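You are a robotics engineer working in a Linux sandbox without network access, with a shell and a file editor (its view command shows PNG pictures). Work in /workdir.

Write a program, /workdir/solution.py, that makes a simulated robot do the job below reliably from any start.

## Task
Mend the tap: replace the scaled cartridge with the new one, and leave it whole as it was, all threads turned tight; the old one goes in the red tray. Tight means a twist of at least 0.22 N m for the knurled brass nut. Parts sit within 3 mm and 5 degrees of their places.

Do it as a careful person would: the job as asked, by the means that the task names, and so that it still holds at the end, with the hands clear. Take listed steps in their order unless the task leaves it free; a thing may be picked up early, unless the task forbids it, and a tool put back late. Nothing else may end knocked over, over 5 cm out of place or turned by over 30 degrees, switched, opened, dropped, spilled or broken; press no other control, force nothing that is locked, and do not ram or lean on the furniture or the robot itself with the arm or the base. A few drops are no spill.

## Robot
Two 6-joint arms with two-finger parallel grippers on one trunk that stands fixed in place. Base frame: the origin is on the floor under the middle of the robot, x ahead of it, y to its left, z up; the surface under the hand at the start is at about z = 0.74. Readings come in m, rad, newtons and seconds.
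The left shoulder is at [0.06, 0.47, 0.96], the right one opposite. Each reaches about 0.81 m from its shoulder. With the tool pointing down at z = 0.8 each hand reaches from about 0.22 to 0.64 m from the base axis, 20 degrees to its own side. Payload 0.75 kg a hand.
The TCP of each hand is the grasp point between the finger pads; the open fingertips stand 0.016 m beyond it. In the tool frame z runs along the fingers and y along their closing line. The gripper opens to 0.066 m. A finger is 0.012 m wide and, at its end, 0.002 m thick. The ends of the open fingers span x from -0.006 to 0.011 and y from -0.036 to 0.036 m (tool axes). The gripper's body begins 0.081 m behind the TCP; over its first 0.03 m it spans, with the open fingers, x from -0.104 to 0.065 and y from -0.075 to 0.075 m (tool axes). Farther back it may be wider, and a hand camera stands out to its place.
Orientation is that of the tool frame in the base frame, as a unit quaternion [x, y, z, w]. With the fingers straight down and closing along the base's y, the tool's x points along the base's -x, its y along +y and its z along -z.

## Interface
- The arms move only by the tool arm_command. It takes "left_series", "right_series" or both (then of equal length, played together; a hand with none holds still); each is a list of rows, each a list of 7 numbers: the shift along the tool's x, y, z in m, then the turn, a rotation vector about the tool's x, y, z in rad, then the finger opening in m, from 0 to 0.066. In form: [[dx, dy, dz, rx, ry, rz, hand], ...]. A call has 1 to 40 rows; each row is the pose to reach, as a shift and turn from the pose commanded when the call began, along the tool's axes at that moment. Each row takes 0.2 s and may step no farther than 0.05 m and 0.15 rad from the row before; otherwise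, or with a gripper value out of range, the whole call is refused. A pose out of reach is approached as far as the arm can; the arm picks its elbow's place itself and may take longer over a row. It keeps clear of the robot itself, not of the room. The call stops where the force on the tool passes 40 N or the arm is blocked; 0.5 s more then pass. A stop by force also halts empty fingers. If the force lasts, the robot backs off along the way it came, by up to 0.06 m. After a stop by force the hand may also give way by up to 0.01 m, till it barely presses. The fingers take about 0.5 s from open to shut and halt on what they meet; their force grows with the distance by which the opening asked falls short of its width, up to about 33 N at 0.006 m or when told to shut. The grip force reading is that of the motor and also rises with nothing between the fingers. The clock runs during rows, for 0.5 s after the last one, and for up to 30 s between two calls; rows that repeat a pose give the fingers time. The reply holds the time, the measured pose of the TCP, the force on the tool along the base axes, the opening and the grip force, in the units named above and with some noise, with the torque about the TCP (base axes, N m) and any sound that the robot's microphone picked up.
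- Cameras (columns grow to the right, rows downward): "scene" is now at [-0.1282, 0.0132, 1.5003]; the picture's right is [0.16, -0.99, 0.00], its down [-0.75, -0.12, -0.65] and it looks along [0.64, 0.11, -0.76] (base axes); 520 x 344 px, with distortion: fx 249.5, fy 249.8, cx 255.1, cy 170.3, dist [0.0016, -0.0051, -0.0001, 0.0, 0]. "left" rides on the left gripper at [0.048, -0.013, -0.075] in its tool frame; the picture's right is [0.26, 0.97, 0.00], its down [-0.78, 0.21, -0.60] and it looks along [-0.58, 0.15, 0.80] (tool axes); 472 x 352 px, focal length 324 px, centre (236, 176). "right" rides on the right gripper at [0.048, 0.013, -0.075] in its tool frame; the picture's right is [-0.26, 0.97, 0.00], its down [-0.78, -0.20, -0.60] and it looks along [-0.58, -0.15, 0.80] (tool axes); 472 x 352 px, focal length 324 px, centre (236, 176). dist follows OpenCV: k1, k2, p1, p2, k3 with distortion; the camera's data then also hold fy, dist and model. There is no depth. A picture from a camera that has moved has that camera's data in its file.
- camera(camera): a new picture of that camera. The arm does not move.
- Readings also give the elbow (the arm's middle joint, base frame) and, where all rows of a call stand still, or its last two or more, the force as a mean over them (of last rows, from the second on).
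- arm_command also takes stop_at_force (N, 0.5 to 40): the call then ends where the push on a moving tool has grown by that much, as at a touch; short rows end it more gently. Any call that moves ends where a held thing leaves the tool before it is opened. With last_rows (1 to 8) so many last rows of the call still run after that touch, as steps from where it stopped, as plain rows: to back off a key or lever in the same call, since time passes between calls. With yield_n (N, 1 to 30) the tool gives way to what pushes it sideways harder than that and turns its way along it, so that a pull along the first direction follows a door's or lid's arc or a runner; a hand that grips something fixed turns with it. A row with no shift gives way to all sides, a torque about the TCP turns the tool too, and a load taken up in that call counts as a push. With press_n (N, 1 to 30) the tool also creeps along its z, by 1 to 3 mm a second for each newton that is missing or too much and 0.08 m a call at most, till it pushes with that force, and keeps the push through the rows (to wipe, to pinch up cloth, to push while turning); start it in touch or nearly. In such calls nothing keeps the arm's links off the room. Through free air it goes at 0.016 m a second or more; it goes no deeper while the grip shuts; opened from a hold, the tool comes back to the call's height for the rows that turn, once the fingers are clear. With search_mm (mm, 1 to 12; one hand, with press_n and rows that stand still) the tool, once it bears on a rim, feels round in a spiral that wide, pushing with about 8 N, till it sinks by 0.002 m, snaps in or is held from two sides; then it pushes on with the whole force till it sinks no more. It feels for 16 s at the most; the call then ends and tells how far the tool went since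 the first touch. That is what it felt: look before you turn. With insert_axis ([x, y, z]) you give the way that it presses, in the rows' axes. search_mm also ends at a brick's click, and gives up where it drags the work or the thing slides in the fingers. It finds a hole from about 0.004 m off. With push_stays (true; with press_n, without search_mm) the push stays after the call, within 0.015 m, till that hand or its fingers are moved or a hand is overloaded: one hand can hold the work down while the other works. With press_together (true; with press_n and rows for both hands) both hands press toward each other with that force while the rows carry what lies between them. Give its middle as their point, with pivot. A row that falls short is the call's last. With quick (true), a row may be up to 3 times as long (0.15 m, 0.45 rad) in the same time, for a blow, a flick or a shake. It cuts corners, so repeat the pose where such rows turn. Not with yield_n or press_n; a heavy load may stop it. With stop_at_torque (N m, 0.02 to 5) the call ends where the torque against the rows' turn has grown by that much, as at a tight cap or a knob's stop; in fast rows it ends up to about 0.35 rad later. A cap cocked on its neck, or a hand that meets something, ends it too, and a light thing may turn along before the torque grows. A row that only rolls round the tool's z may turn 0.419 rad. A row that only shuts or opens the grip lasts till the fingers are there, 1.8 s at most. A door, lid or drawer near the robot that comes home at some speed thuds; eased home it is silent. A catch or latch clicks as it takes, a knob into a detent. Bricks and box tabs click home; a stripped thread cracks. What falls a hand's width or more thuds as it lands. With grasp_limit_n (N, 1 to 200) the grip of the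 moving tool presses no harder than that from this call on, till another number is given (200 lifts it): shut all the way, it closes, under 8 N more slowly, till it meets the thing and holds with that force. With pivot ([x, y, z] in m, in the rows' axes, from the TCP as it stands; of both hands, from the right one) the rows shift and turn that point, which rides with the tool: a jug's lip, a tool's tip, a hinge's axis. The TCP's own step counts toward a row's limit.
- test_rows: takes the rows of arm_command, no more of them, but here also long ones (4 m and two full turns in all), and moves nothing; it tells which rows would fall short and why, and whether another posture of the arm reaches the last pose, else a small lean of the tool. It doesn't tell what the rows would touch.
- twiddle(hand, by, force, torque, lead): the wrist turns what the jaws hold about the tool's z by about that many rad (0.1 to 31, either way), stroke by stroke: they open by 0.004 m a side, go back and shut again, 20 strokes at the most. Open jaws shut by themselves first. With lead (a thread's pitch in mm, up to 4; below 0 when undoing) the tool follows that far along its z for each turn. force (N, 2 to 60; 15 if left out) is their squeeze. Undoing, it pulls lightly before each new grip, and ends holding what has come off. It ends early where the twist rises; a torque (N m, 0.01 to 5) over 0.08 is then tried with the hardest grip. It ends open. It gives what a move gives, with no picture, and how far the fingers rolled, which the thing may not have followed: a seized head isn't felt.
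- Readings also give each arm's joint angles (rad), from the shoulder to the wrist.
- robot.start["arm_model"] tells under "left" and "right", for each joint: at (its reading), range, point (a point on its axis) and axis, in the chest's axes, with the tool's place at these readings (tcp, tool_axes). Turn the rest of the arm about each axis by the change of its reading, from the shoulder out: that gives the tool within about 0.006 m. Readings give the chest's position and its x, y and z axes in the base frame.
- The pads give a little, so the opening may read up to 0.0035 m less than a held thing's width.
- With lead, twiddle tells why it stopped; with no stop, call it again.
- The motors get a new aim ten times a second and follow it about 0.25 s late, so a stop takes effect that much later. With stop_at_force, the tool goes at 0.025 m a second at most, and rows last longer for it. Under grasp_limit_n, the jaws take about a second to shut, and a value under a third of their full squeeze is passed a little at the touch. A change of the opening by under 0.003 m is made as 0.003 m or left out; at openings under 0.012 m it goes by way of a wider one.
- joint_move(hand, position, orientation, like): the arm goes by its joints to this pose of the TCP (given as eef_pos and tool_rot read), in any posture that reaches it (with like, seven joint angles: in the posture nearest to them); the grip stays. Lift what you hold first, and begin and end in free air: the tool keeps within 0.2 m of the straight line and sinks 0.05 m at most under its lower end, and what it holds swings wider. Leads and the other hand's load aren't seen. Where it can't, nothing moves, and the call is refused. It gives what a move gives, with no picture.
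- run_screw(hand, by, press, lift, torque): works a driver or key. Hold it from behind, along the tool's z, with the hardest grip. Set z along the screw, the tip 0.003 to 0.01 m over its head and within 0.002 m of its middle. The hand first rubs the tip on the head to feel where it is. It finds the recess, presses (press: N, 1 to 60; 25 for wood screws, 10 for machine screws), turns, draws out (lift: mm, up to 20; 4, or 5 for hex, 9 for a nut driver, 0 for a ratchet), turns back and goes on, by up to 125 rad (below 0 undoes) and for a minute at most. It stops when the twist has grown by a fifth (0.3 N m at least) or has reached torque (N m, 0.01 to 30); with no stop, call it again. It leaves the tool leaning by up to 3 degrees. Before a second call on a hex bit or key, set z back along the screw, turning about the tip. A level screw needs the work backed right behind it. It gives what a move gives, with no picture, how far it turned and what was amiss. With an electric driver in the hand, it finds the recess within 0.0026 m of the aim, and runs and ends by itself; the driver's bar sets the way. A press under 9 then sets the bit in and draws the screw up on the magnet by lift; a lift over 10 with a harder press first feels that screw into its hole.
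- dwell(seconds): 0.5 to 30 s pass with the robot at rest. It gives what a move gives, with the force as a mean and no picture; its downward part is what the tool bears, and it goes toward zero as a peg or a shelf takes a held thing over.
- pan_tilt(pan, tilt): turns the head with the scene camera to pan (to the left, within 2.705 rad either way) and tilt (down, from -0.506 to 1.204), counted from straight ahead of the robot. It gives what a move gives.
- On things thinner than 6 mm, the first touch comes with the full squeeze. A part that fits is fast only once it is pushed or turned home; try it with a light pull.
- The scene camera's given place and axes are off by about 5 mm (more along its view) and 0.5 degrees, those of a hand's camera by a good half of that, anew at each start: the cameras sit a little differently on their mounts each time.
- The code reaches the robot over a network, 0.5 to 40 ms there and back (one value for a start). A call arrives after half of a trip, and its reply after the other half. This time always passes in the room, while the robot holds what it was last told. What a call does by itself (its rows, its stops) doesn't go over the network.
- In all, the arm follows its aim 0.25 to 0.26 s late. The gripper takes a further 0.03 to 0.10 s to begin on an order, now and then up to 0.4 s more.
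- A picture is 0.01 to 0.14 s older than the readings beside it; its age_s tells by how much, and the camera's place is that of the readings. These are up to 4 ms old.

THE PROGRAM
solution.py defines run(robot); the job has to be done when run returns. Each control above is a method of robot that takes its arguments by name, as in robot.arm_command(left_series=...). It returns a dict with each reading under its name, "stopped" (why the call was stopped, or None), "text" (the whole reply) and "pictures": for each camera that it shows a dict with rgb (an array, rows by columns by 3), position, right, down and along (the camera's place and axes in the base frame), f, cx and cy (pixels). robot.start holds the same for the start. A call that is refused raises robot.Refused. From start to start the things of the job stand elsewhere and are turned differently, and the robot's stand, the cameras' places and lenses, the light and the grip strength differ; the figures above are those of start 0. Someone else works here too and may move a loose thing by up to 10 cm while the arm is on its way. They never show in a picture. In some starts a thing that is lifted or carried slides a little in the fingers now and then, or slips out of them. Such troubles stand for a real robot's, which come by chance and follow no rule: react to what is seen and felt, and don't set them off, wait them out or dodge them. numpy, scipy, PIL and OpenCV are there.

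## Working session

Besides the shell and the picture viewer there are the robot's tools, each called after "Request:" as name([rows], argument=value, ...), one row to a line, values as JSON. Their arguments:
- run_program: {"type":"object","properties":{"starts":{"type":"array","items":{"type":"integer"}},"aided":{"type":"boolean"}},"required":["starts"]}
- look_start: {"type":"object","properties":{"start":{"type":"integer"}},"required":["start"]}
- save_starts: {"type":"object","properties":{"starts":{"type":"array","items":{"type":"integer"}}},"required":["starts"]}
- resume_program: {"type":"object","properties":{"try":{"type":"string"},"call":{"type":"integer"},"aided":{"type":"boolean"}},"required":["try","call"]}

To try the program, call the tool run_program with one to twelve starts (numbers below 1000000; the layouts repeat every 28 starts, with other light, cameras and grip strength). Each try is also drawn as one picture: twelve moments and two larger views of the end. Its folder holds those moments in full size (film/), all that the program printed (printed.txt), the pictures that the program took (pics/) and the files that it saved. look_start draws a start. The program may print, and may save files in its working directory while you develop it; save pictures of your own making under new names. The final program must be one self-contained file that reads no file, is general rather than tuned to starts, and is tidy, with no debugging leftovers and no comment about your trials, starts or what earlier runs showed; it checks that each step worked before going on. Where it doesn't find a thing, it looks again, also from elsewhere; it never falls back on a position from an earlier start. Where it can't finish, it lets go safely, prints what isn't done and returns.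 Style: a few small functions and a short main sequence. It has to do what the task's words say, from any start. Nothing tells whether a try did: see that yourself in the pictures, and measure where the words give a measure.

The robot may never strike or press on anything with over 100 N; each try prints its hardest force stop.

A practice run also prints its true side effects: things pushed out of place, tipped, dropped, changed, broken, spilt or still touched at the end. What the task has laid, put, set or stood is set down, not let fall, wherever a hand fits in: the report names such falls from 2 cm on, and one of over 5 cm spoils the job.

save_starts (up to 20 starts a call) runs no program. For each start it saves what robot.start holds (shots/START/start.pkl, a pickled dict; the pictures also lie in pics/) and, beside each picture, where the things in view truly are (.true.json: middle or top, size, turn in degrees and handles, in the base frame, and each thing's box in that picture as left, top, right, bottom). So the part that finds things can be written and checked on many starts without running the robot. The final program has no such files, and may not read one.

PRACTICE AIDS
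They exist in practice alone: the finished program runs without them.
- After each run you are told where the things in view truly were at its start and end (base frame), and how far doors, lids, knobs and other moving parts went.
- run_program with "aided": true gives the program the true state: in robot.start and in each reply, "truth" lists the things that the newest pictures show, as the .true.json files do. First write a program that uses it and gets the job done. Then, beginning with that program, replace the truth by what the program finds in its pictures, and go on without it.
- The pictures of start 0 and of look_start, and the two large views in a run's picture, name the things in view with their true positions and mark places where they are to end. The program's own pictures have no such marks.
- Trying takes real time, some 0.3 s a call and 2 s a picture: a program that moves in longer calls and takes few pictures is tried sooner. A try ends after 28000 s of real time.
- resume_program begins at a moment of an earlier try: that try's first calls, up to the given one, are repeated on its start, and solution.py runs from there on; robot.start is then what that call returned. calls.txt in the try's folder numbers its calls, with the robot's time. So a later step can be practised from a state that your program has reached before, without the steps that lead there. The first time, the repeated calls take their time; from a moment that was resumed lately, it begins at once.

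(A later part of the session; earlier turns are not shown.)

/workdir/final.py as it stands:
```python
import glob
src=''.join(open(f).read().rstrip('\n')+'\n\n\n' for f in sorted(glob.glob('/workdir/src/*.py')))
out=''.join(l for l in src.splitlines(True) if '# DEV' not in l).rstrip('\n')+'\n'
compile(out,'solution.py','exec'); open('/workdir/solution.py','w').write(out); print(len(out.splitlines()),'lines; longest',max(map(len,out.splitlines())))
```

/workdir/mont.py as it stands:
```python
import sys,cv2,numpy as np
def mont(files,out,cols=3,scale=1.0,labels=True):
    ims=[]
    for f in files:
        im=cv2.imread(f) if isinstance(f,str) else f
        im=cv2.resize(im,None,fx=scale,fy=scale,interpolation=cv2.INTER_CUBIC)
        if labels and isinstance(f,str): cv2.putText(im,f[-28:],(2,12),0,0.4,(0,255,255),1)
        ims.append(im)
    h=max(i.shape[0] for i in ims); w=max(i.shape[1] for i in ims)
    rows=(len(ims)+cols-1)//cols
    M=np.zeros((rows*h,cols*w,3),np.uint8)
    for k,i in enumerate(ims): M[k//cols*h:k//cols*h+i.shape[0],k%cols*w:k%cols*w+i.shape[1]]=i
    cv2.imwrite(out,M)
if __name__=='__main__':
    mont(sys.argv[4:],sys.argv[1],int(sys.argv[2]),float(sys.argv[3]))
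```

```bash
cd /workdir && python3 final.py && cp solution.py final_059.py && diff final_055.py solution.py; grep -n -i -E "DEV|truth|open\(|pickle" solution.py; df -h /workdir | tail -1
```

```text
1649 lines; longest 120
867a868
> ASIDE = np.abs(GRID[..., 1]) > 0.37                                               # where other people's things stand
970c971
<         """Take the mat's extent and the leaflet from a picture with no arm in the way."""
---
>         """Take the mat's extent, the leaflet and other things on the mat from a picture with no arm in the way."""
981a983,985
>         taken = ~closed(mat | is_red(rgb), 0.02) | (np.abs(GRID[..., 1]) > HALF - 0.02)
>         cluttered = GRID[::4, ::4][(taken & self.table & ASIDE)[::4, ::4]]
>         self.clutter = np.c_[cluttered[:, :2], np.tile([0.015, 0.09], (len(cluttered), 1))]
1007c1011
<         blue = blobs(is_blue(rgb) & self.table & (np.abs(GRID[..., 1]) < 0.37))
---
>         blue = blobs(is_blue(rgb) & self.table & ~ASIDE)
1033c1037
<         return np.vstack([SPOUT + PLINTH + tray, self.others(but)])
---
>         return np.vstack([SPOUT + PLINTH + tray, self.clutter, self.others(but)])
/dev/vda        252G  4.1G   78G   5% /
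```

Request:
run_program(starts=[5036,5037,5038,5039,5040,5041,5042,5043,5044,5045,5046,5047])

```text
start 5036: the program ran to its end; ended at 761 s after 537 calls; force stops 0; side effects: none; picture: runs/059_start5036/film.png
truly, at the start (base frame, m): new cartridge middle [0.303, -0.13, 0.774], turned 53.0 degrees; chrome shroud middle [0.412, -0.07, 0.831], turned -90.0 degrees; tap lever middle [0.378, -0.07, 0.866], turned -90.0 degrees; red tray top [0.351, 0.16, 0.744], turned -78.0 degrees; red tray middle [0.351, 0.16, 0.752], turned -78.0 degrees; leaflet middle [0.623, -0.15, 0.873], turned -82.0 degrees; valve head middle [0.417, 0.37, 0.767], turned -90.0 degrees; valve head middle [0.337, 0.41, 0.767], turned -90.0 degrees; thermometer middle [0.507, 0.38, 0.76], turned -90.0 degrees
truly, at the end (base frame, m): chrome shroud middle [0.412, -0.07, 0.831], turned -88.0 degrees; tap lever middle [0.378, -0.071, 0.866], turned -88.0 degrees; scaled cartridge middle [0.342, 0.161, 0.778], turned -22.0 degrees; red tray top [0.351, 0.16, 0.744], turned -78.0 degrees; valve head middle [0.337, 0.41, 0.767], turned -90.0 degrees; valve head middle [0.417, 0.45, 0.767], turned -90.0 degrees; valve head middle [0.417, 0.37, 0.767], turned -90.0 degrees; air vent middle [0.507, 0.45, 0.783], turned -90.0 degrees; thermometer middle [0.507, 0.38, 0.76], turned -90.0 degrees; drilled block middle [0.507, 0.415, 0.751], turned -90.0 degrees; red tray middle [0.351, 0.16, 0.752], turned -78.0 degrees
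The wrist reads a twist of 0.49 N m on the nut.
The tap is mended and the old cartridge is in the tray.

start 5037: the program ran to its end; ended at 697 s after 507 calls; force stops 0; side effects: none; picture: runs/059_start5037/film.png
truly, at the start (base frame, m): new cartridge middle [0.294, 0.062, 0.774], turned -172.0 degrees; chrome shroud middle [0.412, 0.08, 0.831], turned -90.0 degrees; tap lever middle [0.378, 0.08, 0.866], turned -90.0 degrees; red tray top [0.457, 0.299, 0.744], turned -69.0 degrees; red tray middle [0.457, 0.299, 0.752], turned -69.0 degrees; leaflet middle [0.652, 0.138, 0.873], turned -94.0 degrees
truly, at the end (base frame, m): chrome shroud middle [0.412, 0.08, 0.831], turned -91.0 degrees; tap lever middle [0.378, 0.08, 0.866], turned -90.0 degrees; scaled cartridge middle [0.45, 0.297, 0.778], turned -114.0 degrees; red tray top [0.457, 0.299, 0.744], turned -69.0 degrees; valve head middle [0.337, 0.56, 0.767], turned -90.0 degrees; valve head middle [0.417, 0.52, 0.767], turned -90.0 degrees; valve head middle [0.417, 0.6, 0.767], turned -90.0 degrees; thermometer middle [0.507, 0.53, 0.76], turned -90.0 degrees; red tray middle [0.457, 0.299, 0.752], turned -69.0 degrees; air vent middle [0.507, 0.6, 0.783], turned -90.0 degrees; drilled block middle [0.507, 0.565, 0.751], turned -90.0 degrees
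The wrist reads a twist of 0.47 N m on the nut.
The tap is mended and the old cartridge is in the tray.

start 5038: the program ran to its end; ended at 729 s after 517 calls; force stops 0; side effects: none; picture: runs/059_start5038/film.png
truly, at the start (base frame, m): new cartridge middle [0.319, -0.028, 0.774], turned -144.0 degrees; chrome shroud middle [0.462, 0.08, 0.831], turned -90.0 degrees; tap lever middle [0.428, 0.08, 0.866], turned -90.0 degrees; red tray top [0.409, 0.279, 0.744], turned -62.0 degrees; red tray middle [0.409, 0.279, 0.752], turned -62.0 degrees; valve head middle [0.467, 0.52, 0.767], turned -90.0 degrees; leaflet middle [0.688, 0.037, 0.873], turned -83.0 degrees; valve head middle [0.387, 0.56, 0.767], turned -90.0 degrees
truly, at the end (base frame, m): chrome shroud middle [0.462, 0.08, 0.831], turned -88.0 degrees; tap lever middle [0.428, 0.079, 0.866], turned -88.0 degrees; scaled cartridge middle [0.401, 0.275, 0.778], turned -119.0 degrees; red tray top [0.409, 0.279, 0.744], turned -62.0 degrees; valve head middle [0.387, 0.56, 0.767], turned -90.0 degrees; valve head middle [0.467, 0.52, 0.767], turned -90.0 degrees; red tray middle [0.409, 0.279, 0.752], turned -62.0 degrees; valve head middle [0.467, 0.6, 0.767], turned -90.0 degrees; thermometer middle [0.557, 0.53, 0.76], turned -90.0 degrees; air vent middle [0.557, 0.6, 0.783], turned -90.0 degrees
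truly, parts that move: element tester range dial turns from 0 (shut) to 150 (open) degrees: 0 at the start, 0 to 0 on the way, 0 at the end
The wrist reads a twist of 0.43 N m on the nut.
The tap is mended and the old cartridge is in the tray.

start 5039: the program ran to its end; ended at 796 s after 583 calls; force stops 0; side effects: none; picture: runs/059_start5039/film.png
truly, at the start (base frame, m): new cartridge middle [0.499, -0.275, 0.774], turned -143.0 degrees; chrome shroud middle [0.412, -0.07, 0.831], turned -90.0 degrees; tap lever middle [0.378, -0.07, 0.866], turned -90.0 degrees; red tray top [0.359, 0.107, 0.744], turned -53.0 degrees; red tray middle [0.359, 0.107, 0.752], turned -53.0 degrees; valve head middle [0.417, 0.37, 0.767], turned -90.0 degrees; valve head middle [0.337, 0.41, 0.767], turned -90.0 degrees
truly, at the end (base frame, m): chrome shroud middle [0.412, -0.07, 0.831], turned -89.0 degrees; tap lever middle [0.378, -0.069, 0.866], turned -91.0 degrees; scaled cartridge middle [0.354, 0.109, 0.778], turned -27.0 degrees; red tray top [0.359, 0.107, 0.744], turned -53.0 degrees; valve head middle [0.337, 0.41, 0.767], turned -90.0 degrees; valve head middle [0.417, 0.45, 0.767], turned -90.0 degrees; valve head middle [0.417, 0.37, 0.767], turned -90.0 degrees; air vent middle [0.507, 0.45, 0.783], turned -90.0 degrees; thermometer middle [0.507, 0.38, 0.76], turned -90.0 degrees; drilled block middle [0.507, 0.415, 0.751], turned -90.0 degrees
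The wrist reads a twist of 0.45 N m on the nut.
The tap is mended and the old cartridge is in the tray.

start 5040: the program ran to its end; ended at 728 s after 488 calls; force stops 0; side effects: none; picture: runs/059_start5040/film.png
truly, at the start (base frame, m): new cartridge middle [0.29, -0.004, 0.774], turned 75.0 degrees; chrome shroud middle [0.412, 0.03, 0.831], turned -90.0 degrees; tap lever middle [0.378, 0.03, 0.866], turned -90.0 degrees; red tray top [0.349, 0.229, 0.744], turned -123.0 degrees; leaflet middle [0.634, 0.014, 0.873], turned -97.0 degrees; red tray middle [0.349, 0.229, 0.752], turned -123.0 degrees; valve head middle [0.417, 0.47, 0.767], turned -90.0 degrees
truly, at the end (base frame, m): chrome shroud middle [0.412, 0.03, 0.831], turned -90.0 degrees; tap lever middle [0.378, 0.031, 0.866], turned -91.0 degrees; scaled cartridge middle [0.344, 0.231, 0.778], turned -129.0 degrees; red tray top [0.349, 0.229, 0.744], turned -123.0 degrees; valve head middle [0.337, 0.51, 0.767], turned -90.0 degrees; valve head middle [0.417, 0.47, 0.767], turned -90.0 degrees; valve head middle [0.417, 0.55, 0.767], turned -90.0 degrees; air vent middle [0.507, 0.55, 0.783], turned -90.0 degrees; thermometer middle [0.507, 0.48, 0.76], turned -90.0 degrees; red tray middle [0.349, 0.229, 0.752], turned -123.0 degrees; drilled block middle [0.507, 0.515, 0.751], turned -90.0 degrees
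truly, parts that move: element tester range dial turns from 0 (shut) to 150 (open) degrees: 0 at the start, 0 to 0 on the way, 0 at the end
The wrist reads a twist of 0.47 N m on the nut.
The tap is mended and the old cartridge is in the tray.

start 5041: the program ran to its end; ended at 796 s after 569 calls; force stops 0; side effects: none; picture: runs/059_start5041/film.png
truly, at the start (base frame, m): new cartridge middle [0.313, -0.123, 0.774], turned -94.0 degrees; chrome shroud middle [0.412, -0.02, 0.831], turned -90.0 degrees; tap lever middle [0.378, -0.02, 0.866], turned -90.0 degrees; red tray top [0.324, 0.133, 0.744], turned -67.0 degrees; red tray middle [0.324, 0.133, 0.752], turned -67.0 degrees; leaflet middle [0.653, -0.033, 0.873], turned -96.0 degrees; valve head middle [0.417, 0.42, 0.767], turned -90.0 degrees; valve head middle [0.337, 0.46, 0.767], turned -90.0 degrees
truly, at the end (base frame, m): chrome shroud middle [0.412, -0.02, 0.831], turned -87.0 degrees; tap lever middle [0.378, -0.02, 0.866], turned -91.0 degrees; scaled cartridge middle [0.322, 0.134, 0.778], turned -22.0 degrees; red tray top [0.324, 0.133, 0.744], turned -67.0 degrees; valve head middle [0.337, 0.46, 0.767], turned -90.0 degrees; valve head middle [0.417, 0.42, 0.767], turned -90.0 degrees; valve head middle [0.417, 0.5, 0.767], turned -90.0 degrees; air vent middle [0.507, 0.5, 0.783], turned -90.0 degrees; thermometer middle [0.507, 0.43, 0.76], turned -90.0 degrees; drilled block middle [0.507, 0.465, 0.751], turned -90.0 degrees; red tray middle [0.324, 0.133, 0.752], turned -67.0 degrees
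The wrist reads a twist of 0.43 N m on the nut.
The tap is mended and the old cartridge is in the tray.

start 5042: the program ran to its end; ended at 769 s after 548 calls; force stops 0; side effects: none; picture: runs/059_start5042/film.png
truly, at the start (base frame, m): new cartridge middle [0.409, -0.223, 0.774], turned -29.0 degrees; chrome shroud middle [0.383, -0.129, 0.831], turned -135.0 degrees; tap lever middle [0.359, -0.105, 0.866], turned -135.0 degrees; red tray top [0.48, 0.034, 0.744], turned -120.0 degrees; leaflet middle [0.533, -0.314, 0.873], turned -136.0 degrees; red tray middle [0.48, 0.034, 0.752], turned -120.0 degrees; element tester middle [0.845, -0.392, 0.892], turned 45.0 degrees; valve head middle [0.698, 0.179, 0.767], turned -135.0 degrees
truly, at the end (base frame, m): chrome shroud middle [0.383, -0.129, 0.831], turned -135.0 degrees; tap lever middle [0.36, -0.104, 0.866], turned -137.0 degrees; scaled cartridge middle [0.475, 0.034, 0.778], turned -128.0 degrees; red tray top [0.48, 0.034, 0.744], turned -120.0 degrees; leaflet middle [0.533, -0.314, 0.873], turned -136.0 degrees
truly, parts that move: element tester range dial turns from 0 (shut) to 150 (open) degrees: 0 at the start, 0 to 0 on the way, 0 at the end
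The wrist reads a twist of 0.49 N m on the nut.
The tap is mended and the old cartridge is in the tray.

start 5043: the program ran to its end; ended at 754 s after 548 calls; force stops 0; side effects: none; picture: runs/059_start5043/film.png
truly, at the start (base frame, m): new cartridge middle [0.512, -0.23, 0.774], turned -57.0 degrees; chrome shroud middle [0.462, -0.07, 0.831], turned -90.0 degrees; tap lever middle [0.428, -0.07, 0.866], turned -90.0 degrees; red tray top [0.411, 0.161, 0.744], turned -122.0 degrees; red tray middle [0.411, 0.161, 0.752], turned -122.0 degrees; valve head middle [0.467, 0.37, 0.767], turned -90.0 degrees; valve head middle [0.387, 0.41, 0.767], turned -90.0 degrees; thermometer middle [0.557, 0.38, 0.76], turned -90.0 degrees; leaflet middle [0.696, -0.109, 0.873], turned -88.0 degrees; valve head middle [0.467, 0.45, 0.767], turned -90.0 degrees
truly, at the end (base frame, m): chrome shroud middle [0.462, -0.07, 0.831], turned -88.0 degrees; tap lever middle [0.428, -0.07, 0.866], turned -91.0 degrees; scaled cartridge middle [0.406, 0.162, 0.778], turned -42.0 degrees; red tray top [0.411, 0.161, 0.744], turned -122.0 degrees; valve head middle [0.387, 0.41, 0.767], turned -90.0 degrees; valve head middle [0.467, 0.45, 0.767], turned -90.0 degrees; valve head middle [0.467, 0.37, 0.767], turned -90.0 degrees; air vent middle [0.557, 0.45, 0.783], turned -90.0 degrees; thermometer middle [0.557, 0.38, 0.76], turned -90.0 degrees; drilled block middle [0.557, 0.415, 0.751], turned -90.0 degrees; red tray middle [0.411, 0.161, 0.752], turned -122.0 degrees
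The wrist reads a twist of 0.48 N m on the nut.
The tap is mended and the old cartridge is in the tray.

start 5044: the program ran to its end; ended at 790 s after 567 calls; force stops 0; side effects: none; picture: runs/059_start5044/film.png
truly, at the start (base frame, m): new cartridge middle [0.367, -0.047, 0.774], turned 16.0 degrees; chrome shroud middle [0.512, 0.08, 0.831], turned -90.0 degrees; tap lever middle [0.478, 0.08, 0.866], turned -90.0 degrees; red tray top [0.463, 0.261, 0.744], turned -66.0 degrees; red tray middle [0.463, 0.261, 0.752], turned -66.0 degrees
truly, at the end (base frame, m): chrome shroud middle [0.512, 0.08, 0.831], turned -91.0 degrees; tap lever middle [0.478, 0.081, 0.866], turned -92.0 degrees; scaled cartridge middle [0.453, 0.257, 0.778], turned -118.0 degrees; red tray top [0.463, 0.261, 0.744], turned -66.0 degrees; red tray middle [0.463, 0.261, 0.752], turned -66.0 degrees; valve head middle [0.517, 0.52, 0.767], turned -90.0 degrees; valve head middle [0.437, 0.56, 0.767], turned -90.0 degrees; thermometer middle [0.607, 0.53, 0.76], turned -90.0 degrees; leaflet middle [0.727, 0.194, 0.873], turned -93.0 degrees; valve head middle [0.517, 0.6, 0.767], turned -90.0 degrees; drilled block middle [0.607, 0.565, 0.751], turned -90.0 degrees; air vent middle [0.607, 0.6, 0.783], turned -90.0 degrees
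The wrist reads a twist of 0.45 N m on the nut.
The tap is mended and the old cartridge is in the tray.

start 5045: the program ran to its end; ended at 684 s after 480 calls; force stops 0; side effects: none; picture: runs/059_start5045/film.png
truly, at the start (base frame, m): new cartridge middle [0.389, -0.038, 0.774], turned -38.0 degrees; chrome shroud middle [0.412, 0.13, 0.831], turned -90.0 degrees; tap lever middle [0.378, 0.13, 0.866], turned -90.0 degrees; red tray top [0.331, 0.256, 0.744], turned -120.0 degrees; red tray middle [0.331, 0.256, 0.752], turned -120.0 degrees; leaflet middle [0.651, 0.215, 0.873], turned -94.0 degrees
truly, at the end (base frame, m): chrome shroud middle [0.412, 0.13, 0.831], turned -90.0 degrees; tap lever middle [0.378, 0.131, 0.866], turned -92.0 degrees; scaled cartridge middle [0.328, 0.255, 0.778], turned -127.0 degrees; red tray top [0.331, 0.256, 0.744], turned -120.0 degrees; valve head middle [0.337, 0.61, 0.767], turned -90.0 degrees; valve head middle [0.417, 0.57, 0.767], turned -90.0 degrees; red tray middle [0.331, 0.256, 0.752], turned -120.0 degrees; valve head middle [0.417, 0.65, 0.767], turned -90.0 degrees; thermometer middle [0.507, 0.58, 0.76], turned -90.0 degrees; air vent middle [0.507, 0.65, 0.783], turned -90.0 degrees; drilled block middle [0.507, 0.615, 0.751], turned -90.0 degrees
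The wrist reads a twist of 0.44 N m on the nut.
The tap is mended and the old cartridge is in the tray.

start 5046: the program ran to its end; ended at 743 s after 548 calls; force stops 0; side effects: none; picture: runs/059_start5046/film.png
truly, at the start (base frame, m): new cartridge middle [0.429, -0.136, 0.774], turned -18.0 degrees; chrome shroud middle [0.362, -0.02, 0.831], turned -90.0 degrees; tap lever middle [0.328, -0.02, 0.866], turned -90.0 degrees; red tray top [0.357, 0.161, 0.744], turned -104.0 degrees; red tray middle [0.357, 0.161, 0.752], turned -104.0 degrees; leaflet middle [0.592, 0.046, 0.873], turned -90.0 degrees; valve head middle [0.367, 0.42, 0.767], turned -90.0 degrees; thermometer middle [0.457, 0.43, 0.76], turned -90.0 degrees
truly, at the end (base frame, m): new cartridge middle [0.361, -0.02, 0.834], turned -90.0 degrees; chrome shroud middle [0.362, -0.02, 0.831], turned -90.0 degrees; tap lever middle [0.328, -0.02, 0.866], turned -90.0 degrees; scaled cartridge middle [0.351, 0.154, 0.778], turned 158.0 degrees; red tray top [0.357, 0.161, 0.744], turned -104.0 degrees; valve head middle [0.287, 0.46, 0.767], turned -90.0 degrees; valve head middle [0.367, 0.42, 0.767], turned -90.0 degrees; valve head middle [0.367, 0.5, 0.767], turned -90.0 degrees; air vent middle [0.457, 0.5, 0.783], turned -90.0 degrees; thermometer middle [0.457, 0.43, 0.76], turned -90.0 degrees; drilled block middle [0.457, 0.465, 0.751], turned -90.0 degrees; red tray middle [0.357, 0.161, 0.752], turned -104.0 degrees
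The wrist reads a twist of 0.46 N m on the nut.
The tap is mended and the old cartridge is in the tray.

start 5047: the program ran to its end; ended at 785 s after 549 calls; force stops 0; side effects: none; picture: runs/059_start5047/film.png
truly, at the start (base frame, m): new cartridge middle [0.284, -0.097, 0.774], turned 42.0 degrees; chrome shroud middle [0.412, -0.07, 0.831], turned -90.0 degrees; tap lever middle [0.378, -0.07, 0.866], turned -90.0 degrees; red tray top [0.335, 0.156, 0.744], turned -81.0 degrees; red tray middle [0.335, 0.156, 0.752], turned -81.0 degrees; valve head middle [0.417, 0.37, 0.767], turned -90.0 degrees; valve head middle [0.337, 0.41, 0.767], turned -90.0 degrees; thermometer middle [0.507, 0.38, 0.76], turned -90.0 degrees; valve head middle [0.417, 0.45, 0.767], turned -90.0 degrees; drilled block middle [0.507, 0.415, 0.751], turned -90.0 degrees; air vent middle [0.507, 0.45, 0.783], turned -90.0 degrees; leaflet middle [0.63, -0.138, 0.873], turned -84.0 degrees
truly, at the end (base frame, m): chrome shroud middle [0.412, -0.07, 0.831], turned -89.0 degrees; tap lever middle [0.378, -0.07, 0.866], turned -90.0 degrees; scaled cartridge middle [0.332, 0.157, 0.778], turned -113.0 degrees; red tray top [0.335, 0.156, 0.744], turned -81.0 degrees; valve head middle [0.337, 0.41, 0.767], turned -90.0 degrees; valve head middle [0.417, 0.45, 0.767], turned -90.0 degrees; valve head middle [0.417, 0.37, 0.767], turned -90.0 degrees; air vent middle [0.507, 0.45, 0.783], turned -90.0 degrees; thermometer middle [0.507, 0.38, 0.76], turned -90.0 degrees; drilled block middle [0.507, 0.415, 0.751], turned -90.0 degrees; red tray middle [0.335, 0.156, 0.752], turned -81.0 degrees
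The wrist reads a twist of 0.45 N m on the nut.
The tap is mended and the old cartridge is in the tray.
```

```bash
cd /workdir && cat > t83.py <<'EOF'
import os,sys,cv2
from mont import mont
ims=[]
for r in sorted(os.listdir('runs')):
    if r[:3] in sys.argv[1:]:
        calls=[l.split() for l in open(f'runs/{r}/calls.txt')]
        t=[float(c[1]) for c in calls if c[3]=='camera']
        pics=sorted((f for f in os.listdir(f'runs/{r}/pics') if f.endswith('.png') and f[:3]!='000'),key=lambda f:int(f.split('_')[0]))
        gaps=sorted(range(1,len(t)),key=lambda k:t[k-1]-t[k])[:2]; k=max(gaps)
        last=[f for f in pics if 'scene' not in f][-1]
        for f in (pics[k],last):
            im=cv2.imread(f'runs/{r}/pics/{f}')[:230,110:370].copy(); cv2.putText(im,r[-4:],(2,14),0,0.5,(0,255,255),1); ims.append(im)
mont(ims,'v/a.png',6)
EOF
python3 t83.py 059
```

```text
(no output)
```

View /workdir/v/a.png

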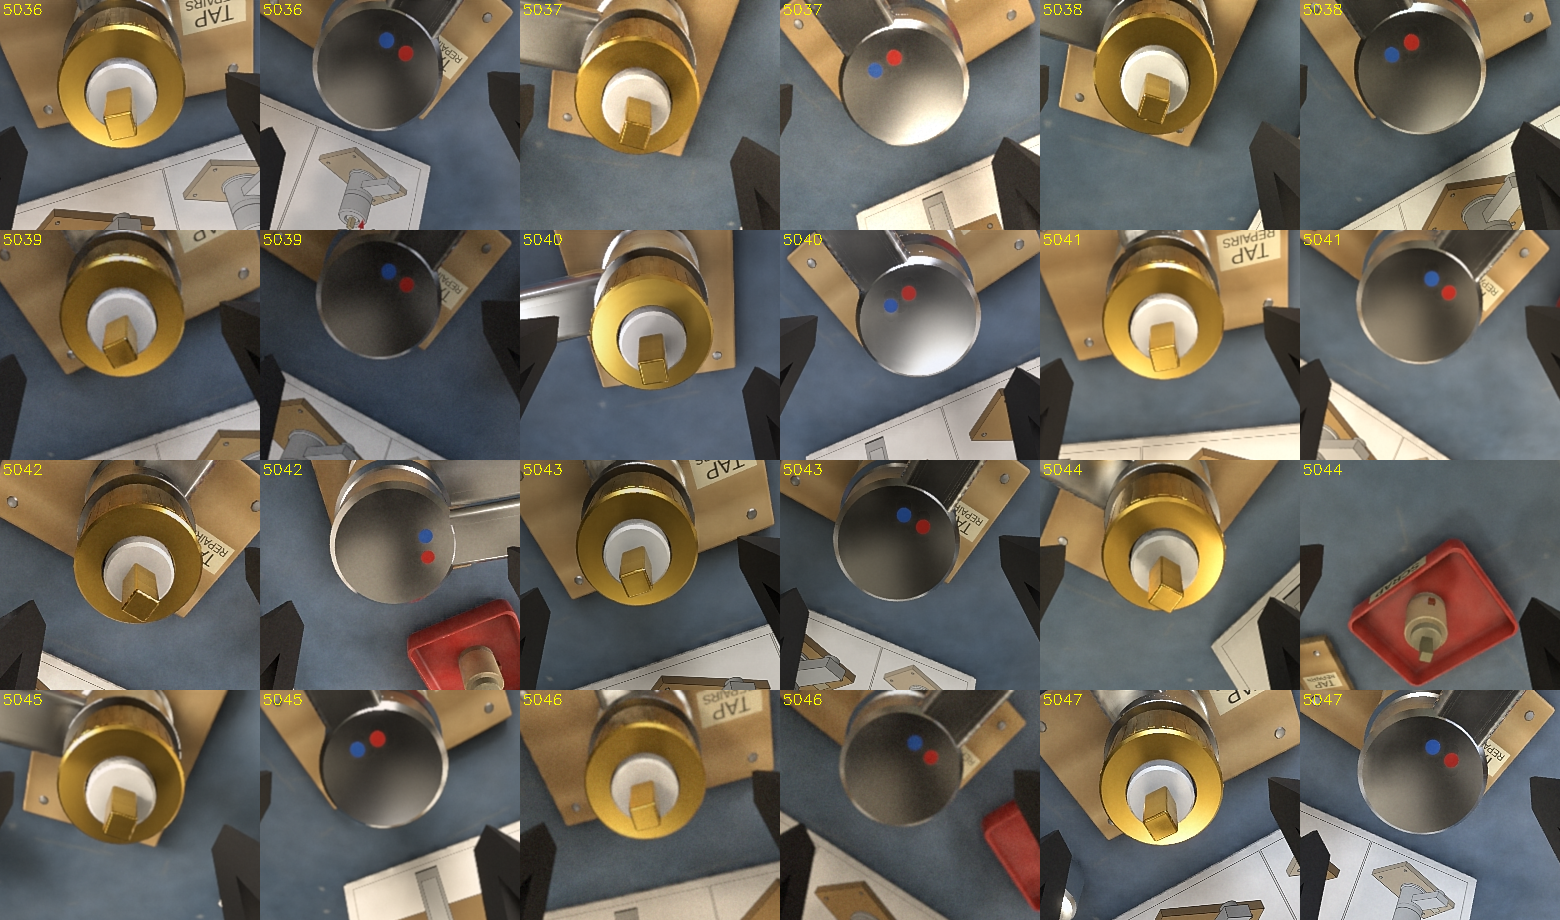

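Request:
run_program(starts=[5048,5049,5050,5051,5052,5053,5054,5055,5056,5057,5058,5059])

```text
start 5048: the program ran to its end; ended at 840 s after 567 calls; force stops 0; side effects: none; picture: runs/060_start5048/film.png
truly, at the start (base frame, m): new cartridge middle [0.335, -0.129, 0.774], turned 60.0 degrees; chrome shroud middle [0.462, 0.08, 0.831], turned -90.0 degrees; tap lever middle [0.428, 0.08, 0.866], turned -90.0 degrees; red tray top [0.395, 0.3, 0.744], turned -115.0 degrees; red tray middle [0.395, 0.3, 0.752], turned -115.0 degrees; leaflet middle [0.657, 0.027, 0.873], turned -95.0 degrees; valve head middle [0.467, 0.52, 0.767], turned -90.0 degrees
truly, at the end (base frame, m): chrome shroud middle [0.462, 0.08, 0.831], turned -94.0 degrees; tap lever middle [0.428, 0.08, 0.866], turned -90.0 degrees; scaled cartridge middle [0.385, 0.298, 0.778], turned -118.0 degrees; red tray top [0.395, 0.3, 0.744], turned -115.0 degrees; valve head middle [0.387, 0.56, 0.767], turned -90.0 degrees; valve head middle [0.467, 0.52, 0.767], turned -90.0 degrees; red tray middle [0.395, 0.3, 0.752], turned -115.0 degrees; valve head middle [0.467, 0.6, 0.767], turned -90.0 degrees; thermometer middle [0.557, 0.53, 0.76], turned -90.0 degrees; air vent middle [0.557, 0.6, 0.783], turned -90.0 degrees
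truly, parts that move: element tester range dial turns from 0 (shut) to 150 (open) degrees: 0 at the start, 0 to 0 on the way, 0 at the end
The wrist reads a twist of 0.44 N m on the nut.
The tap is mended and the old cartridge is in the tray.

start 5049: the program ran to its end; ended at 862 s after 595 calls; force stops 0; side effects: none; picture: runs/060_start5049/film.png
truly, at the start (base frame, m): new cartridge middle [0.411, -0.146, 0.774], turned 159.0 degrees; chrome shroud middle [0.462, 0.03, 0.831], turned -90.0 degrees; tap lever middle [0.428, 0.03, 0.866], turned -90.0 degrees; red tray top [0.349, 0.232, 0.744], turned -95.0 degrees; red tray middle [0.349, 0.232, 0.752], turned -95.0 degrees
truly, at the end (base frame, m): chrome shroud middle [0.462, 0.03, 0.831], turned -91.0 degrees; tap lever middle [0.428, 0.031, 0.866], turned -91.0 degrees; scaled cartridge middle [0.338, 0.229, 0.778], turned -132.0 degrees; red tray top [0.349, 0.232, 0.744], turned -95.0 degrees; red tray middle [0.349, 0.232, 0.752], turned -95.0 degrees; valve head middle [0.467, 0.47, 0.767], turned -90.0 degrees; valve head middle [0.387, 0.51, 0.767], turned -90.0 degrees; thermometer middle [0.557, 0.48, 0.76], turned -90.0 degrees; valve head middle [0.467, 0.55, 0.767], turned -90.0 degrees; drilled block middle [0.557, 0.515, 0.751], turned -90.0 degrees; air vent middle [0.557, 0.55, 0.783], turned -90.0 degrees; leaflet middle [0.681, 0.11, 0.873], turned -98.0 degrees
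The wrist reads a twist of 0.56 N m on the nut.
The tap is mended and the old cartridge is in the tray.

start 5050: the program ran to its end; ended at 766 s after 559 calls; force stops 0; side effects: none; picture: runs/060_start5050/film.png
truly, at the start (base frame, m): new cartridge middle [0.365, -0.301, 0.774], turned 124.0 degrees; chrome shroud middle [0.462, -0.07, 0.831], turned -90.0 degrees; tap lever middle [0.428, -0.07, 0.866], turned -90.0 degrees; red tray top [0.392, 0.142, 0.744], turned -114.0 degrees; red tray middle [0.392, 0.142, 0.752], turned -114.0 degrees; valve head middle [0.467, 0.37, 0.767], turned -90.0 degrees; leaflet middle [0.666, -0.077, 0.873], turned -93.0 degrees; valve head middle [0.387, 0.41, 0.767], turned -90.0 degrees; thermometer middle [0.557, 0.38, 0.76], turned -90.0 degrees; valve head middle [0.467, 0.45, 0.767], turned -90.0 degrees
truly, at the end (base frame, m): chrome shroud middle [0.462, -0.07, 0.831], turned -91.0 degrees; tap lever middle [0.428, -0.07, 0.866], turned -91.0 degrees; scaled cartridge middle [0.387, 0.143, 0.778], turned -45.0 degrees; red tray top [0.392, 0.142, 0.744], turned -114.0 degrees; valve head middle [0.387, 0.41, 0.767], turned -90.0 degrees; valve head middle [0.467, 0.45, 0.767], turned -90.0 degrees; valve head middle [0.467, 0.37, 0.767], turned -90.0 degrees; air vent middle [0.557, 0.45, 0.783], turned -90.0 degrees; thermometer middle [0.557, 0.38, 0.76], turned -90.0 degrees; drilled block middle [0.557, 0.415, 0.751], turned -90.0 degrees
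The wrist reads a twist of 0.43 N m on the nut.
The tap is mended and the old cartridge is in the tray.

start 5051: the program ran to its end; ended at 773 s after 546 calls; force stops 0; side effects: none; picture: runs/060_start5051/film.png
truly, at the start (base frame, m): new cartridge middle [0.299, -0.161, 0.774], turned -164.0 degrees; chrome shroud middle [0.412, -0.07, 0.831], turned -90.0 degrees; tap lever middle [0.378, -0.07, 0.866], turned -90.0 degrees; red tray top [0.374, 0.145, 0.744], turned -104.0 degrees; red tray middle [0.374, 0.145, 0.752], turned -104.0 degrees; valve head middle [0.417, 0.37, 0.767], turned -90.0 degrees; leaflet middle [0.623, -0.03, 0.873], turned -85.0 degrees; valve head middle [0.337, 0.41, 0.767], turned -90.0 degrees; thermometer middle [0.507, 0.38, 0.76], turned -90.0 degrees; valve head middle [0.417, 0.45, 0.767], turned -90.0 degrees; drilled block middle [0.507, 0.415, 0.751], turned -90.0 degrees; air vent middle [0.507, 0.45, 0.783], turned -90.0 degrees
truly, at the end (base frame, m): chrome shroud middle [0.412, -0.07, 0.831], turned -90.0 degrees; tap lever middle [0.378, -0.07, 0.866], turned -90.0 degrees; scaled cartridge middle [0.362, 0.145, 0.778], turned -25.0 degrees; red tray top [0.374, 0.145, 0.744], turned -104.0 degrees; valve head middle [0.337, 0.41, 0.767], turned -90.0 degrees; valve head middle [0.417, 0.45, 0.767], turned -90.0 degrees; valve head middle [0.417, 0.37, 0.767], turned -90.0 degrees; air vent middle [0.507, 0.45, 0.783], turned -90.0 degrees; thermometer middle [0.507, 0.38, 0.76], turned -90.0 degrees; drilled block middle [0.507, 0.415, 0.751], turned -90.0 degrees; red tray middle [0.374, 0.145, 0.752], turned -104.0 degrees
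The wrist reads a twist of 0.44 N m on the nut.
The tap is mended and the old cartridge is in the tray.

start 5052: the program ran to its end; ended at 714 s after 501 calls; force stops 0; side effects: none; picture: runs/060_start5052/film.png
truly, at the start (base frame, m): new cartridge middle [0.534, -0.191, 0.774], turned 7.0 degrees; chrome shroud middle [0.462, -0.22, 0.831], turned -90.0 degrees; tap lever middle [0.428, -0.22, 0.866], turned -90.0 degrees; red tray top [0.349, -0.022, 0.744], turned -104.0 degrees; red tray middle [0.349, -0.022, 0.752], turned -104.0 degrees; valve head middle [0.387, 0.26, 0.767], turned -90.0 degrees; valve head middle [0.467, 0.22, 0.767], turned -90.0 degrees; valve head middle [0.467, 0.3, 0.767], turned -90.0 degrees; thermometer middle [0.557, 0.23, 0.76], turned -90.0 degrees
truly, at the end (base frame, m): chrome shroud middle [0.462, -0.22, 0.831], turned -90.0 degrees; tap lever middle [0.428, -0.221, 0.866], turned -89.0 degrees; scaled cartridge middle [0.346, -0.024, 0.778], turned -32.0 degrees; red tray top [0.349, -0.022, 0.744], turned -104.0 degrees; valve head middle [0.387, 0.26, 0.767], turned -90.0 degrees; valve head middle [0.467, 0.3, 0.767], turned -90.0 degrees; valve head middle [0.467, 0.22, 0.767], turned -90.0 degrees; air vent middle [0.557, 0.3, 0.783], turned -90.0 degrees
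The wrist reads a twist of 0.45 N m on the nut.
The tap is mended and the old cartridge is in the tray.

start 5053: the program ran to its end; ended at 812 s after 568 calls; force stops 0; side effects: none; picture: runs/060_start5053/film.png
truly, at the start (base frame, m): new cartridge middle [0.277, -0.219, 0.774], turned 107.0 degrees; chrome shroud middle [0.412, -0.07, 0.831], turned -90.0 degrees; tap lever middle [0.378, -0.07, 0.866], turned -90.0 degrees; red tray top [0.391, 0.17, 0.744], turned -108.0 degrees; red tray middle [0.391, 0.17, 0.752], turned -108.0 degrees; valve head middle [0.417, 0.37, 0.767], turned -90.0 degrees; leaflet middle [0.612, -0.001, 0.873], turned -85.0 degrees; valve head middle [0.337, 0.41, 0.767], turned -90.0 degrees; thermometer middle [0.507, 0.38, 0.76], turned -90.0 degrees; valve head middle [0.417, 0.45, 0.767], turned -90.0 degrees; drilled block middle [0.507, 0.415, 0.751], turned -90.0 degrees; air vent middle [0.507, 0.45, 0.783], turned -90.0 degrees
truly, at the end (base frame, m): chrome shroud middle [0.412, -0.07, 0.831], turned -89.0 degrees; tap lever middle [0.378, -0.07, 0.866], turned -91.0 degrees; scaled cartridge middle [0.392, 0.172, 0.778], turned -133.0 degrees; red tray top [0.391, 0.17, 0.744], turned -108.0 degrees; valve head middle [0.337, 0.41, 0.767], turned -90.0 degrees; valve head middle [0.417, 0.45, 0.767], turned -90.0 degrees; valve head middle [0.417, 0.37, 0.767], turned -90.0 degrees; air vent middle [0.507, 0.45, 0.783], turned -90.0 degrees; thermometer middle [0.507, 0.38, 0.76], turned -90.0 degrees; drilled block middle [0.507, 0.415, 0.751], turned -90.0 degrees; red tray middle [0.391, 0.17, 0.752], turned -108.0 degrees
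The wrist reads a twist of 0.47 N m on the nut.
The tap is mended and the old cartridge is in the tray.

start 5054: the program ran to its end; ended at 795 s after 569 calls; force stops 0; side effects: none; picture: runs/060_start5054/film.png
truly, at the start (base frame, m): new cartridge middle [0.44, -0.247, 0.774], turned 22.0 degrees; chrome shroud middle [0.462, -0.07, 0.831], turned -90.0 degrees; tap lever middle [0.428, -0.07, 0.866], turned -90.0 degrees; red tray top [0.466, 0.123, 0.744], turned -96.0 degrees; red tray middle [0.466, 0.123, 0.752], turned -96.0 degrees; leaflet middle [0.664, -0.129, 0.873], turned -88.0 degrees; valve head middle [0.467, 0.37, 0.767], turned -90.0 degrees; valve head middle [0.387, 0.41, 0.767], turned -90.0 degrees; thermometer middle [0.557, 0.38, 0.76], turned -90.0 degrees; valve head middle [0.467, 0.45, 0.767], turned -90.0 degrees
truly, at the end (base frame, m): chrome shroud middle [0.462, -0.07, 0.831], turned -88.0 degrees; tap lever middle [0.428, -0.07, 0.866], turned -90.0 degrees; scaled cartridge middle [0.459, 0.117, 0.778], turned -43.0 degrees; red tray top [0.466, 0.123, 0.744], turned -96.0 degrees; valve head middle [0.387, 0.41, 0.767], turned -90.0 degrees; valve head middle [0.467, 0.45, 0.767], turned -90.0 degrees; valve head middle [0.467, 0.37, 0.767], turned -90.0 degrees; air vent middle [0.557, 0.45, 0.783], turned -90.0 degrees; thermometer middle [0.557, 0.38, 0.76], turned -90.0 degrees; drilled block middle [0.557, 0.415, 0.751], turned -90.0 degrees
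The wrist reads a twist of 0.44 N m on the nut.
The tap is mended and the old cartridge is in the tray.

start 5055: the program ran to its end; ended at 795 s after 548 calls; force stops 0; side effects: none; picture: runs/060_start5055/film.png
truly, at the start (base frame, m): new cartridge middle [0.322, -0.138, 0.774], turned 124.0 degrees; chrome shroud middle [0.412, 0.03, 0.831], turned -90.0 degrees; tap lever middle [0.378, 0.03, 0.866], turned -90.0 degrees; red tray top [0.429, 0.245, 0.744], turned -115.0 degrees; red tray middle [0.429, 0.245, 0.752], turned -115.0 degrees; leaflet middle [0.654, -0.028, 0.873], turned -95.0 degrees
truly, at the end (base frame, m): chrome shroud middle [0.412, 0.03, 0.831], turned -90.0 degrees; tap lever middle [0.378, 0.031, 0.866], turned -92.0 degrees; scaled cartridge middle [0.423, 0.245, 0.778], turned -120.0 degrees; red tray top [0.429, 0.245, 0.744], turned -115.0 degrees; valve head middle [0.337, 0.51, 0.767], turned -90.0 degrees; valve head middle [0.417, 0.47, 0.767], turned -90.0 degrees; valve head middle [0.417, 0.55, 0.767], turned -90.0 degrees; air vent middle [0.507, 0.55, 0.783], turned -90.0 degrees; thermometer middle [0.507, 0.48, 0.76], turned -90.0 degrees; drilled block middle [0.507, 0.515, 0.751], turned -90.0 degrees; red tray middle [0.429, 0.245, 0.752], turned -115.0 degrees
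truly, parts that move: element tester range dial turns from 0 (shut) to 150 (open) degrees: 0 at the start, 0 to 0 on the way, 0 at the end
The wrist reads a twist of 0.44 N m on the nut.
The tap is mended and the old cartridge is in the tray.

start 5056: the program ran to its end; ended at 880 s after 625 calls; force stops 0; side effects: none; picture: runs/060_start5056/film.png
truly, at the start (base frame, m): new cartridge middle [0.311, -0.12, 0.774], turned 119.0 degrees; chrome shroud middle [0.412, 0.03, 0.831], turned -90.0 degrees; tap lever middle [0.378, 0.03, 0.866], turned -90.0 degrees; red tray top [0.322, 0.166, 0.744], turned -114.0 degrees; red tray middle [0.322, 0.166, 0.752], turned -114.0 degrees; leaflet middle [0.606, -0.061, 0.873], turned -97.0 degrees; valve head middle [0.417, 0.47, 0.767], turned -90.0 degrees
truly, at the end (base frame, m): chrome shroud middle [0.412, 0.03, 0.831], turned -95.0 degrees; tap lever middle [0.378, 0.029, 0.866], turned -89.0 degrees; scaled cartridge middle [0.314, 0.167, 0.778], turned -138.0 degrees; red tray top [0.322, 0.166, 0.744], turned -114.0 degrees; valve head middle [0.337, 0.51, 0.767], turned -90.0 degrees; valve head middle [0.417, 0.47, 0.767], turned -90.0 degrees; valve head middle [0.417, 0.55, 0.767], turned -90.0 degrees; air vent middle [0.507, 0.55, 0.783], turned -90.0 degrees; thermometer middle [0.507, 0.48, 0.76], turned -90.0 degrees; drilled block middle [0.507, 0.515, 0.751], turned -90.0 degrees; red tray middle [0.322, 0.166, 0.752], turned -114.0 degrees
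truly, parts that move: element tester range dial turns from 0 (shut) to 150 (open) degrees: 0 at the start, 0 to 0 on the way, 0 at the end; element tester test button slides from 0 (shut) to 4 (open) mm: -0 at the start, -0 to -0 on the way, -0 at the end
The new cartridge has slipped from the fingers.
The wrist reads a twist of 0.44 N m on the nut.
The tap is mended and the old cartridge is in the tray.

start 5057: the program ran to its end; ended at 722 s after 527 calls; force stops 0; side effects: none; picture: runs/060_start5057/film.png
truly, at the start (base frame, m): new cartridge middle [0.457, -0.158, 0.774], turned -126.0 degrees; chrome shroud middle [0.412, -0.02, 0.831], turned -90.0 degrees; tap lever middle [0.378, -0.02, 0.866], turned -90.0 degrees; red tray top [0.323, 0.131, 0.744], turned -83.0 degrees; red tray middle [0.323, 0.131, 0.752], turned -83.0 degrees
truly, at the end (base frame, m): chrome shroud middle [0.412, -0.02, 0.831], turned -88.0 degrees; tap lever middle [0.378, -0.019, 0.866], turned -92.0 degrees; scaled cartridge middle [0.319, 0.134, 0.778], turned -22.0 degrees; red tray top [0.323, 0.131, 0.744], turned -83.0 degrees; valve head middle [0.337, 0.46, 0.767], turned -90.0 degrees; valve head middle [0.417, 0.42, 0.767], turned -90.0 degrees; valve head middle [0.417, 0.5, 0.767], turned -90.0 degrees; air vent middle [0.507, 0.5, 0.783], turned -90.0 degrees; thermometer middle [0.507, 0.43, 0.76], turned -90.0 degrees; drilled block middle [0.507, 0.465, 0.751], turned -90.0 degrees; red tray middle [0.323, 0.131, 0.752], turned -83.0 degrees
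The wrist reads a twist of 0.45 N m on the nut.
The tap is mended and the old cartridge is in the tray.

start 5058: the program ran to its end; ended at 794 s after 544 calls; force stops 0; side effects: none; picture: runs/060_start5058/film.png
truly, at the start (base frame, m): new cartridge middle [0.29, 0.09, 0.774], turned -71.0 degrees; chrome shroud middle [0.412, 0.13, 0.831], turned -90.0 degrees; tap lever middle [0.378, 0.13, 0.866], turned -90.0 degrees; red tray top [0.321, 0.324, 0.744], turned -100.0 degrees; red tray middle [0.321, 0.324, 0.752], turned -100.0 degrees; leaflet middle [0.579, 0.143, 0.873], turned -90.0 degrees; valve head middle [0.417, 0.57, 0.767], turned -90.0 degrees; valve head middle [0.337, 0.61, 0.767], turned -90.0 degrees; thermometer middle [0.507, 0.58, 0.76], turned -90.0 degrees; valve head middle [0.417, 0.65, 0.767], turned -90.0 degrees; drilled block middle [0.507, 0.615, 0.751], turned -90.0 degrees; air vent middle [0.507, 0.65, 0.783], turned -90.0 degrees
truly, at the end (base frame, m): chrome shroud middle [0.412, 0.13, 0.831], turned -93.0 degrees; tap lever middle [0.378, 0.131, 0.866], turned -92.0 degrees; scaled cartridge middle [0.32, 0.32, 0.778], turned -118.0 degrees; red tray top [0.322, 0.324, 0.744], turned -100.0 degrees; red tray middle [0.322, 0.324, 0.752], turned -100.0 degrees; valve head middle [0.337, 0.61, 0.767], turned -90.0 degrees; valve head middle [0.417, 0.57, 0.767], turned -90.0 degrees; valve head middle [0.417, 0.65, 0.767], turned -90.0 degrees; thermometer middle [0.507, 0.58, 0.76], turned -90.0 degrees; air vent middle [0.507, 0.65, 0.783], turned -90.0 degrees; drilled block middle [0.507, 0.615, 0.751], turned -90.0 degrees
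The nut has slipped from the fingers.
The wrist reads a twist of 0.48 N m on the nut.
The tap is mended and the old cartridge is in the tray.

start 5059: the program ran to its end; ended at 771 s after 559 calls; force stops 0; side effects: none; picture: runs/060_start5059/film.png
truly, at the start (base frame, m): new cartridge middle [0.367, 0.091, 0.774], turned 117.0 degrees; chrome shroud middle [0.462, 0.03, 0.831], turned -90.0 degrees; tap lever middle [0.428, 0.03, 0.866], turned -90.0 degrees; red tray top [0.446, 0.237, 0.744], turned -121.0 degrees; red tray middle [0.446, 0.237, 0.752], turned -121.0 degrees; valve head middle [0.467, 0.47, 0.767], turned -90.0 degrees; leaflet middle [0.645, -0.004, 0.873], turned -92.0 degrees; valve head middle [0.387, 0.51, 0.767], turned -90.0 degrees; thermometer middle [0.557, 0.48, 0.76], turned -90.0 degrees; valve head middle [0.467, 0.55, 0.767], turned -90.0 degrees; air vent middle [0.557, 0.55, 0.783], turned -90.0 degrees; drilled block middle [0.557, 0.515, 0.751], turned -90.0 degrees
truly, at the end (base frame, m): chrome shroud middle [0.462, 0.03, 0.831], turned -89.0 degrees; tap lever middle [0.428, 0.03, 0.866], turned -89.0 degrees; scaled cartridge middle [0.438, 0.23, 0.778], turned -121.0 degrees; red tray top [0.446, 0.237, 0.744], turned -121.0 degrees; red tray middle [0.446, 0.237, 0.752], turned -121.0 degrees; valve head middle [0.467, 0.47, 0.767], turned -90.0 degrees; valve head middle [0.387, 0.51, 0.767], turned -90.0 degrees; thermometer middle [0.557, 0.48, 0.76], turned -90.0 degrees; valve head middle [0.467, 0.55, 0.767], turned -90.0 degrees; drilled block middle [0.557, 0.515, 0.751], turned -90.0 degrees; air vent middle [0.557, 0.55, 0.783], turned -90.0 degrees; leaflet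 middle [0.645, -0.004, 0.873], turned -92.0 degrees
truly, parts that move: element tester range dial turns from 0 (shut) to 150 (open) degrees: 0 at the start, 0 to 0 on the way, 0 at the end
The wrist reads a twist of 0.48 N m on the nut.
The tap is mended and the old cartridge is in the tray.
```

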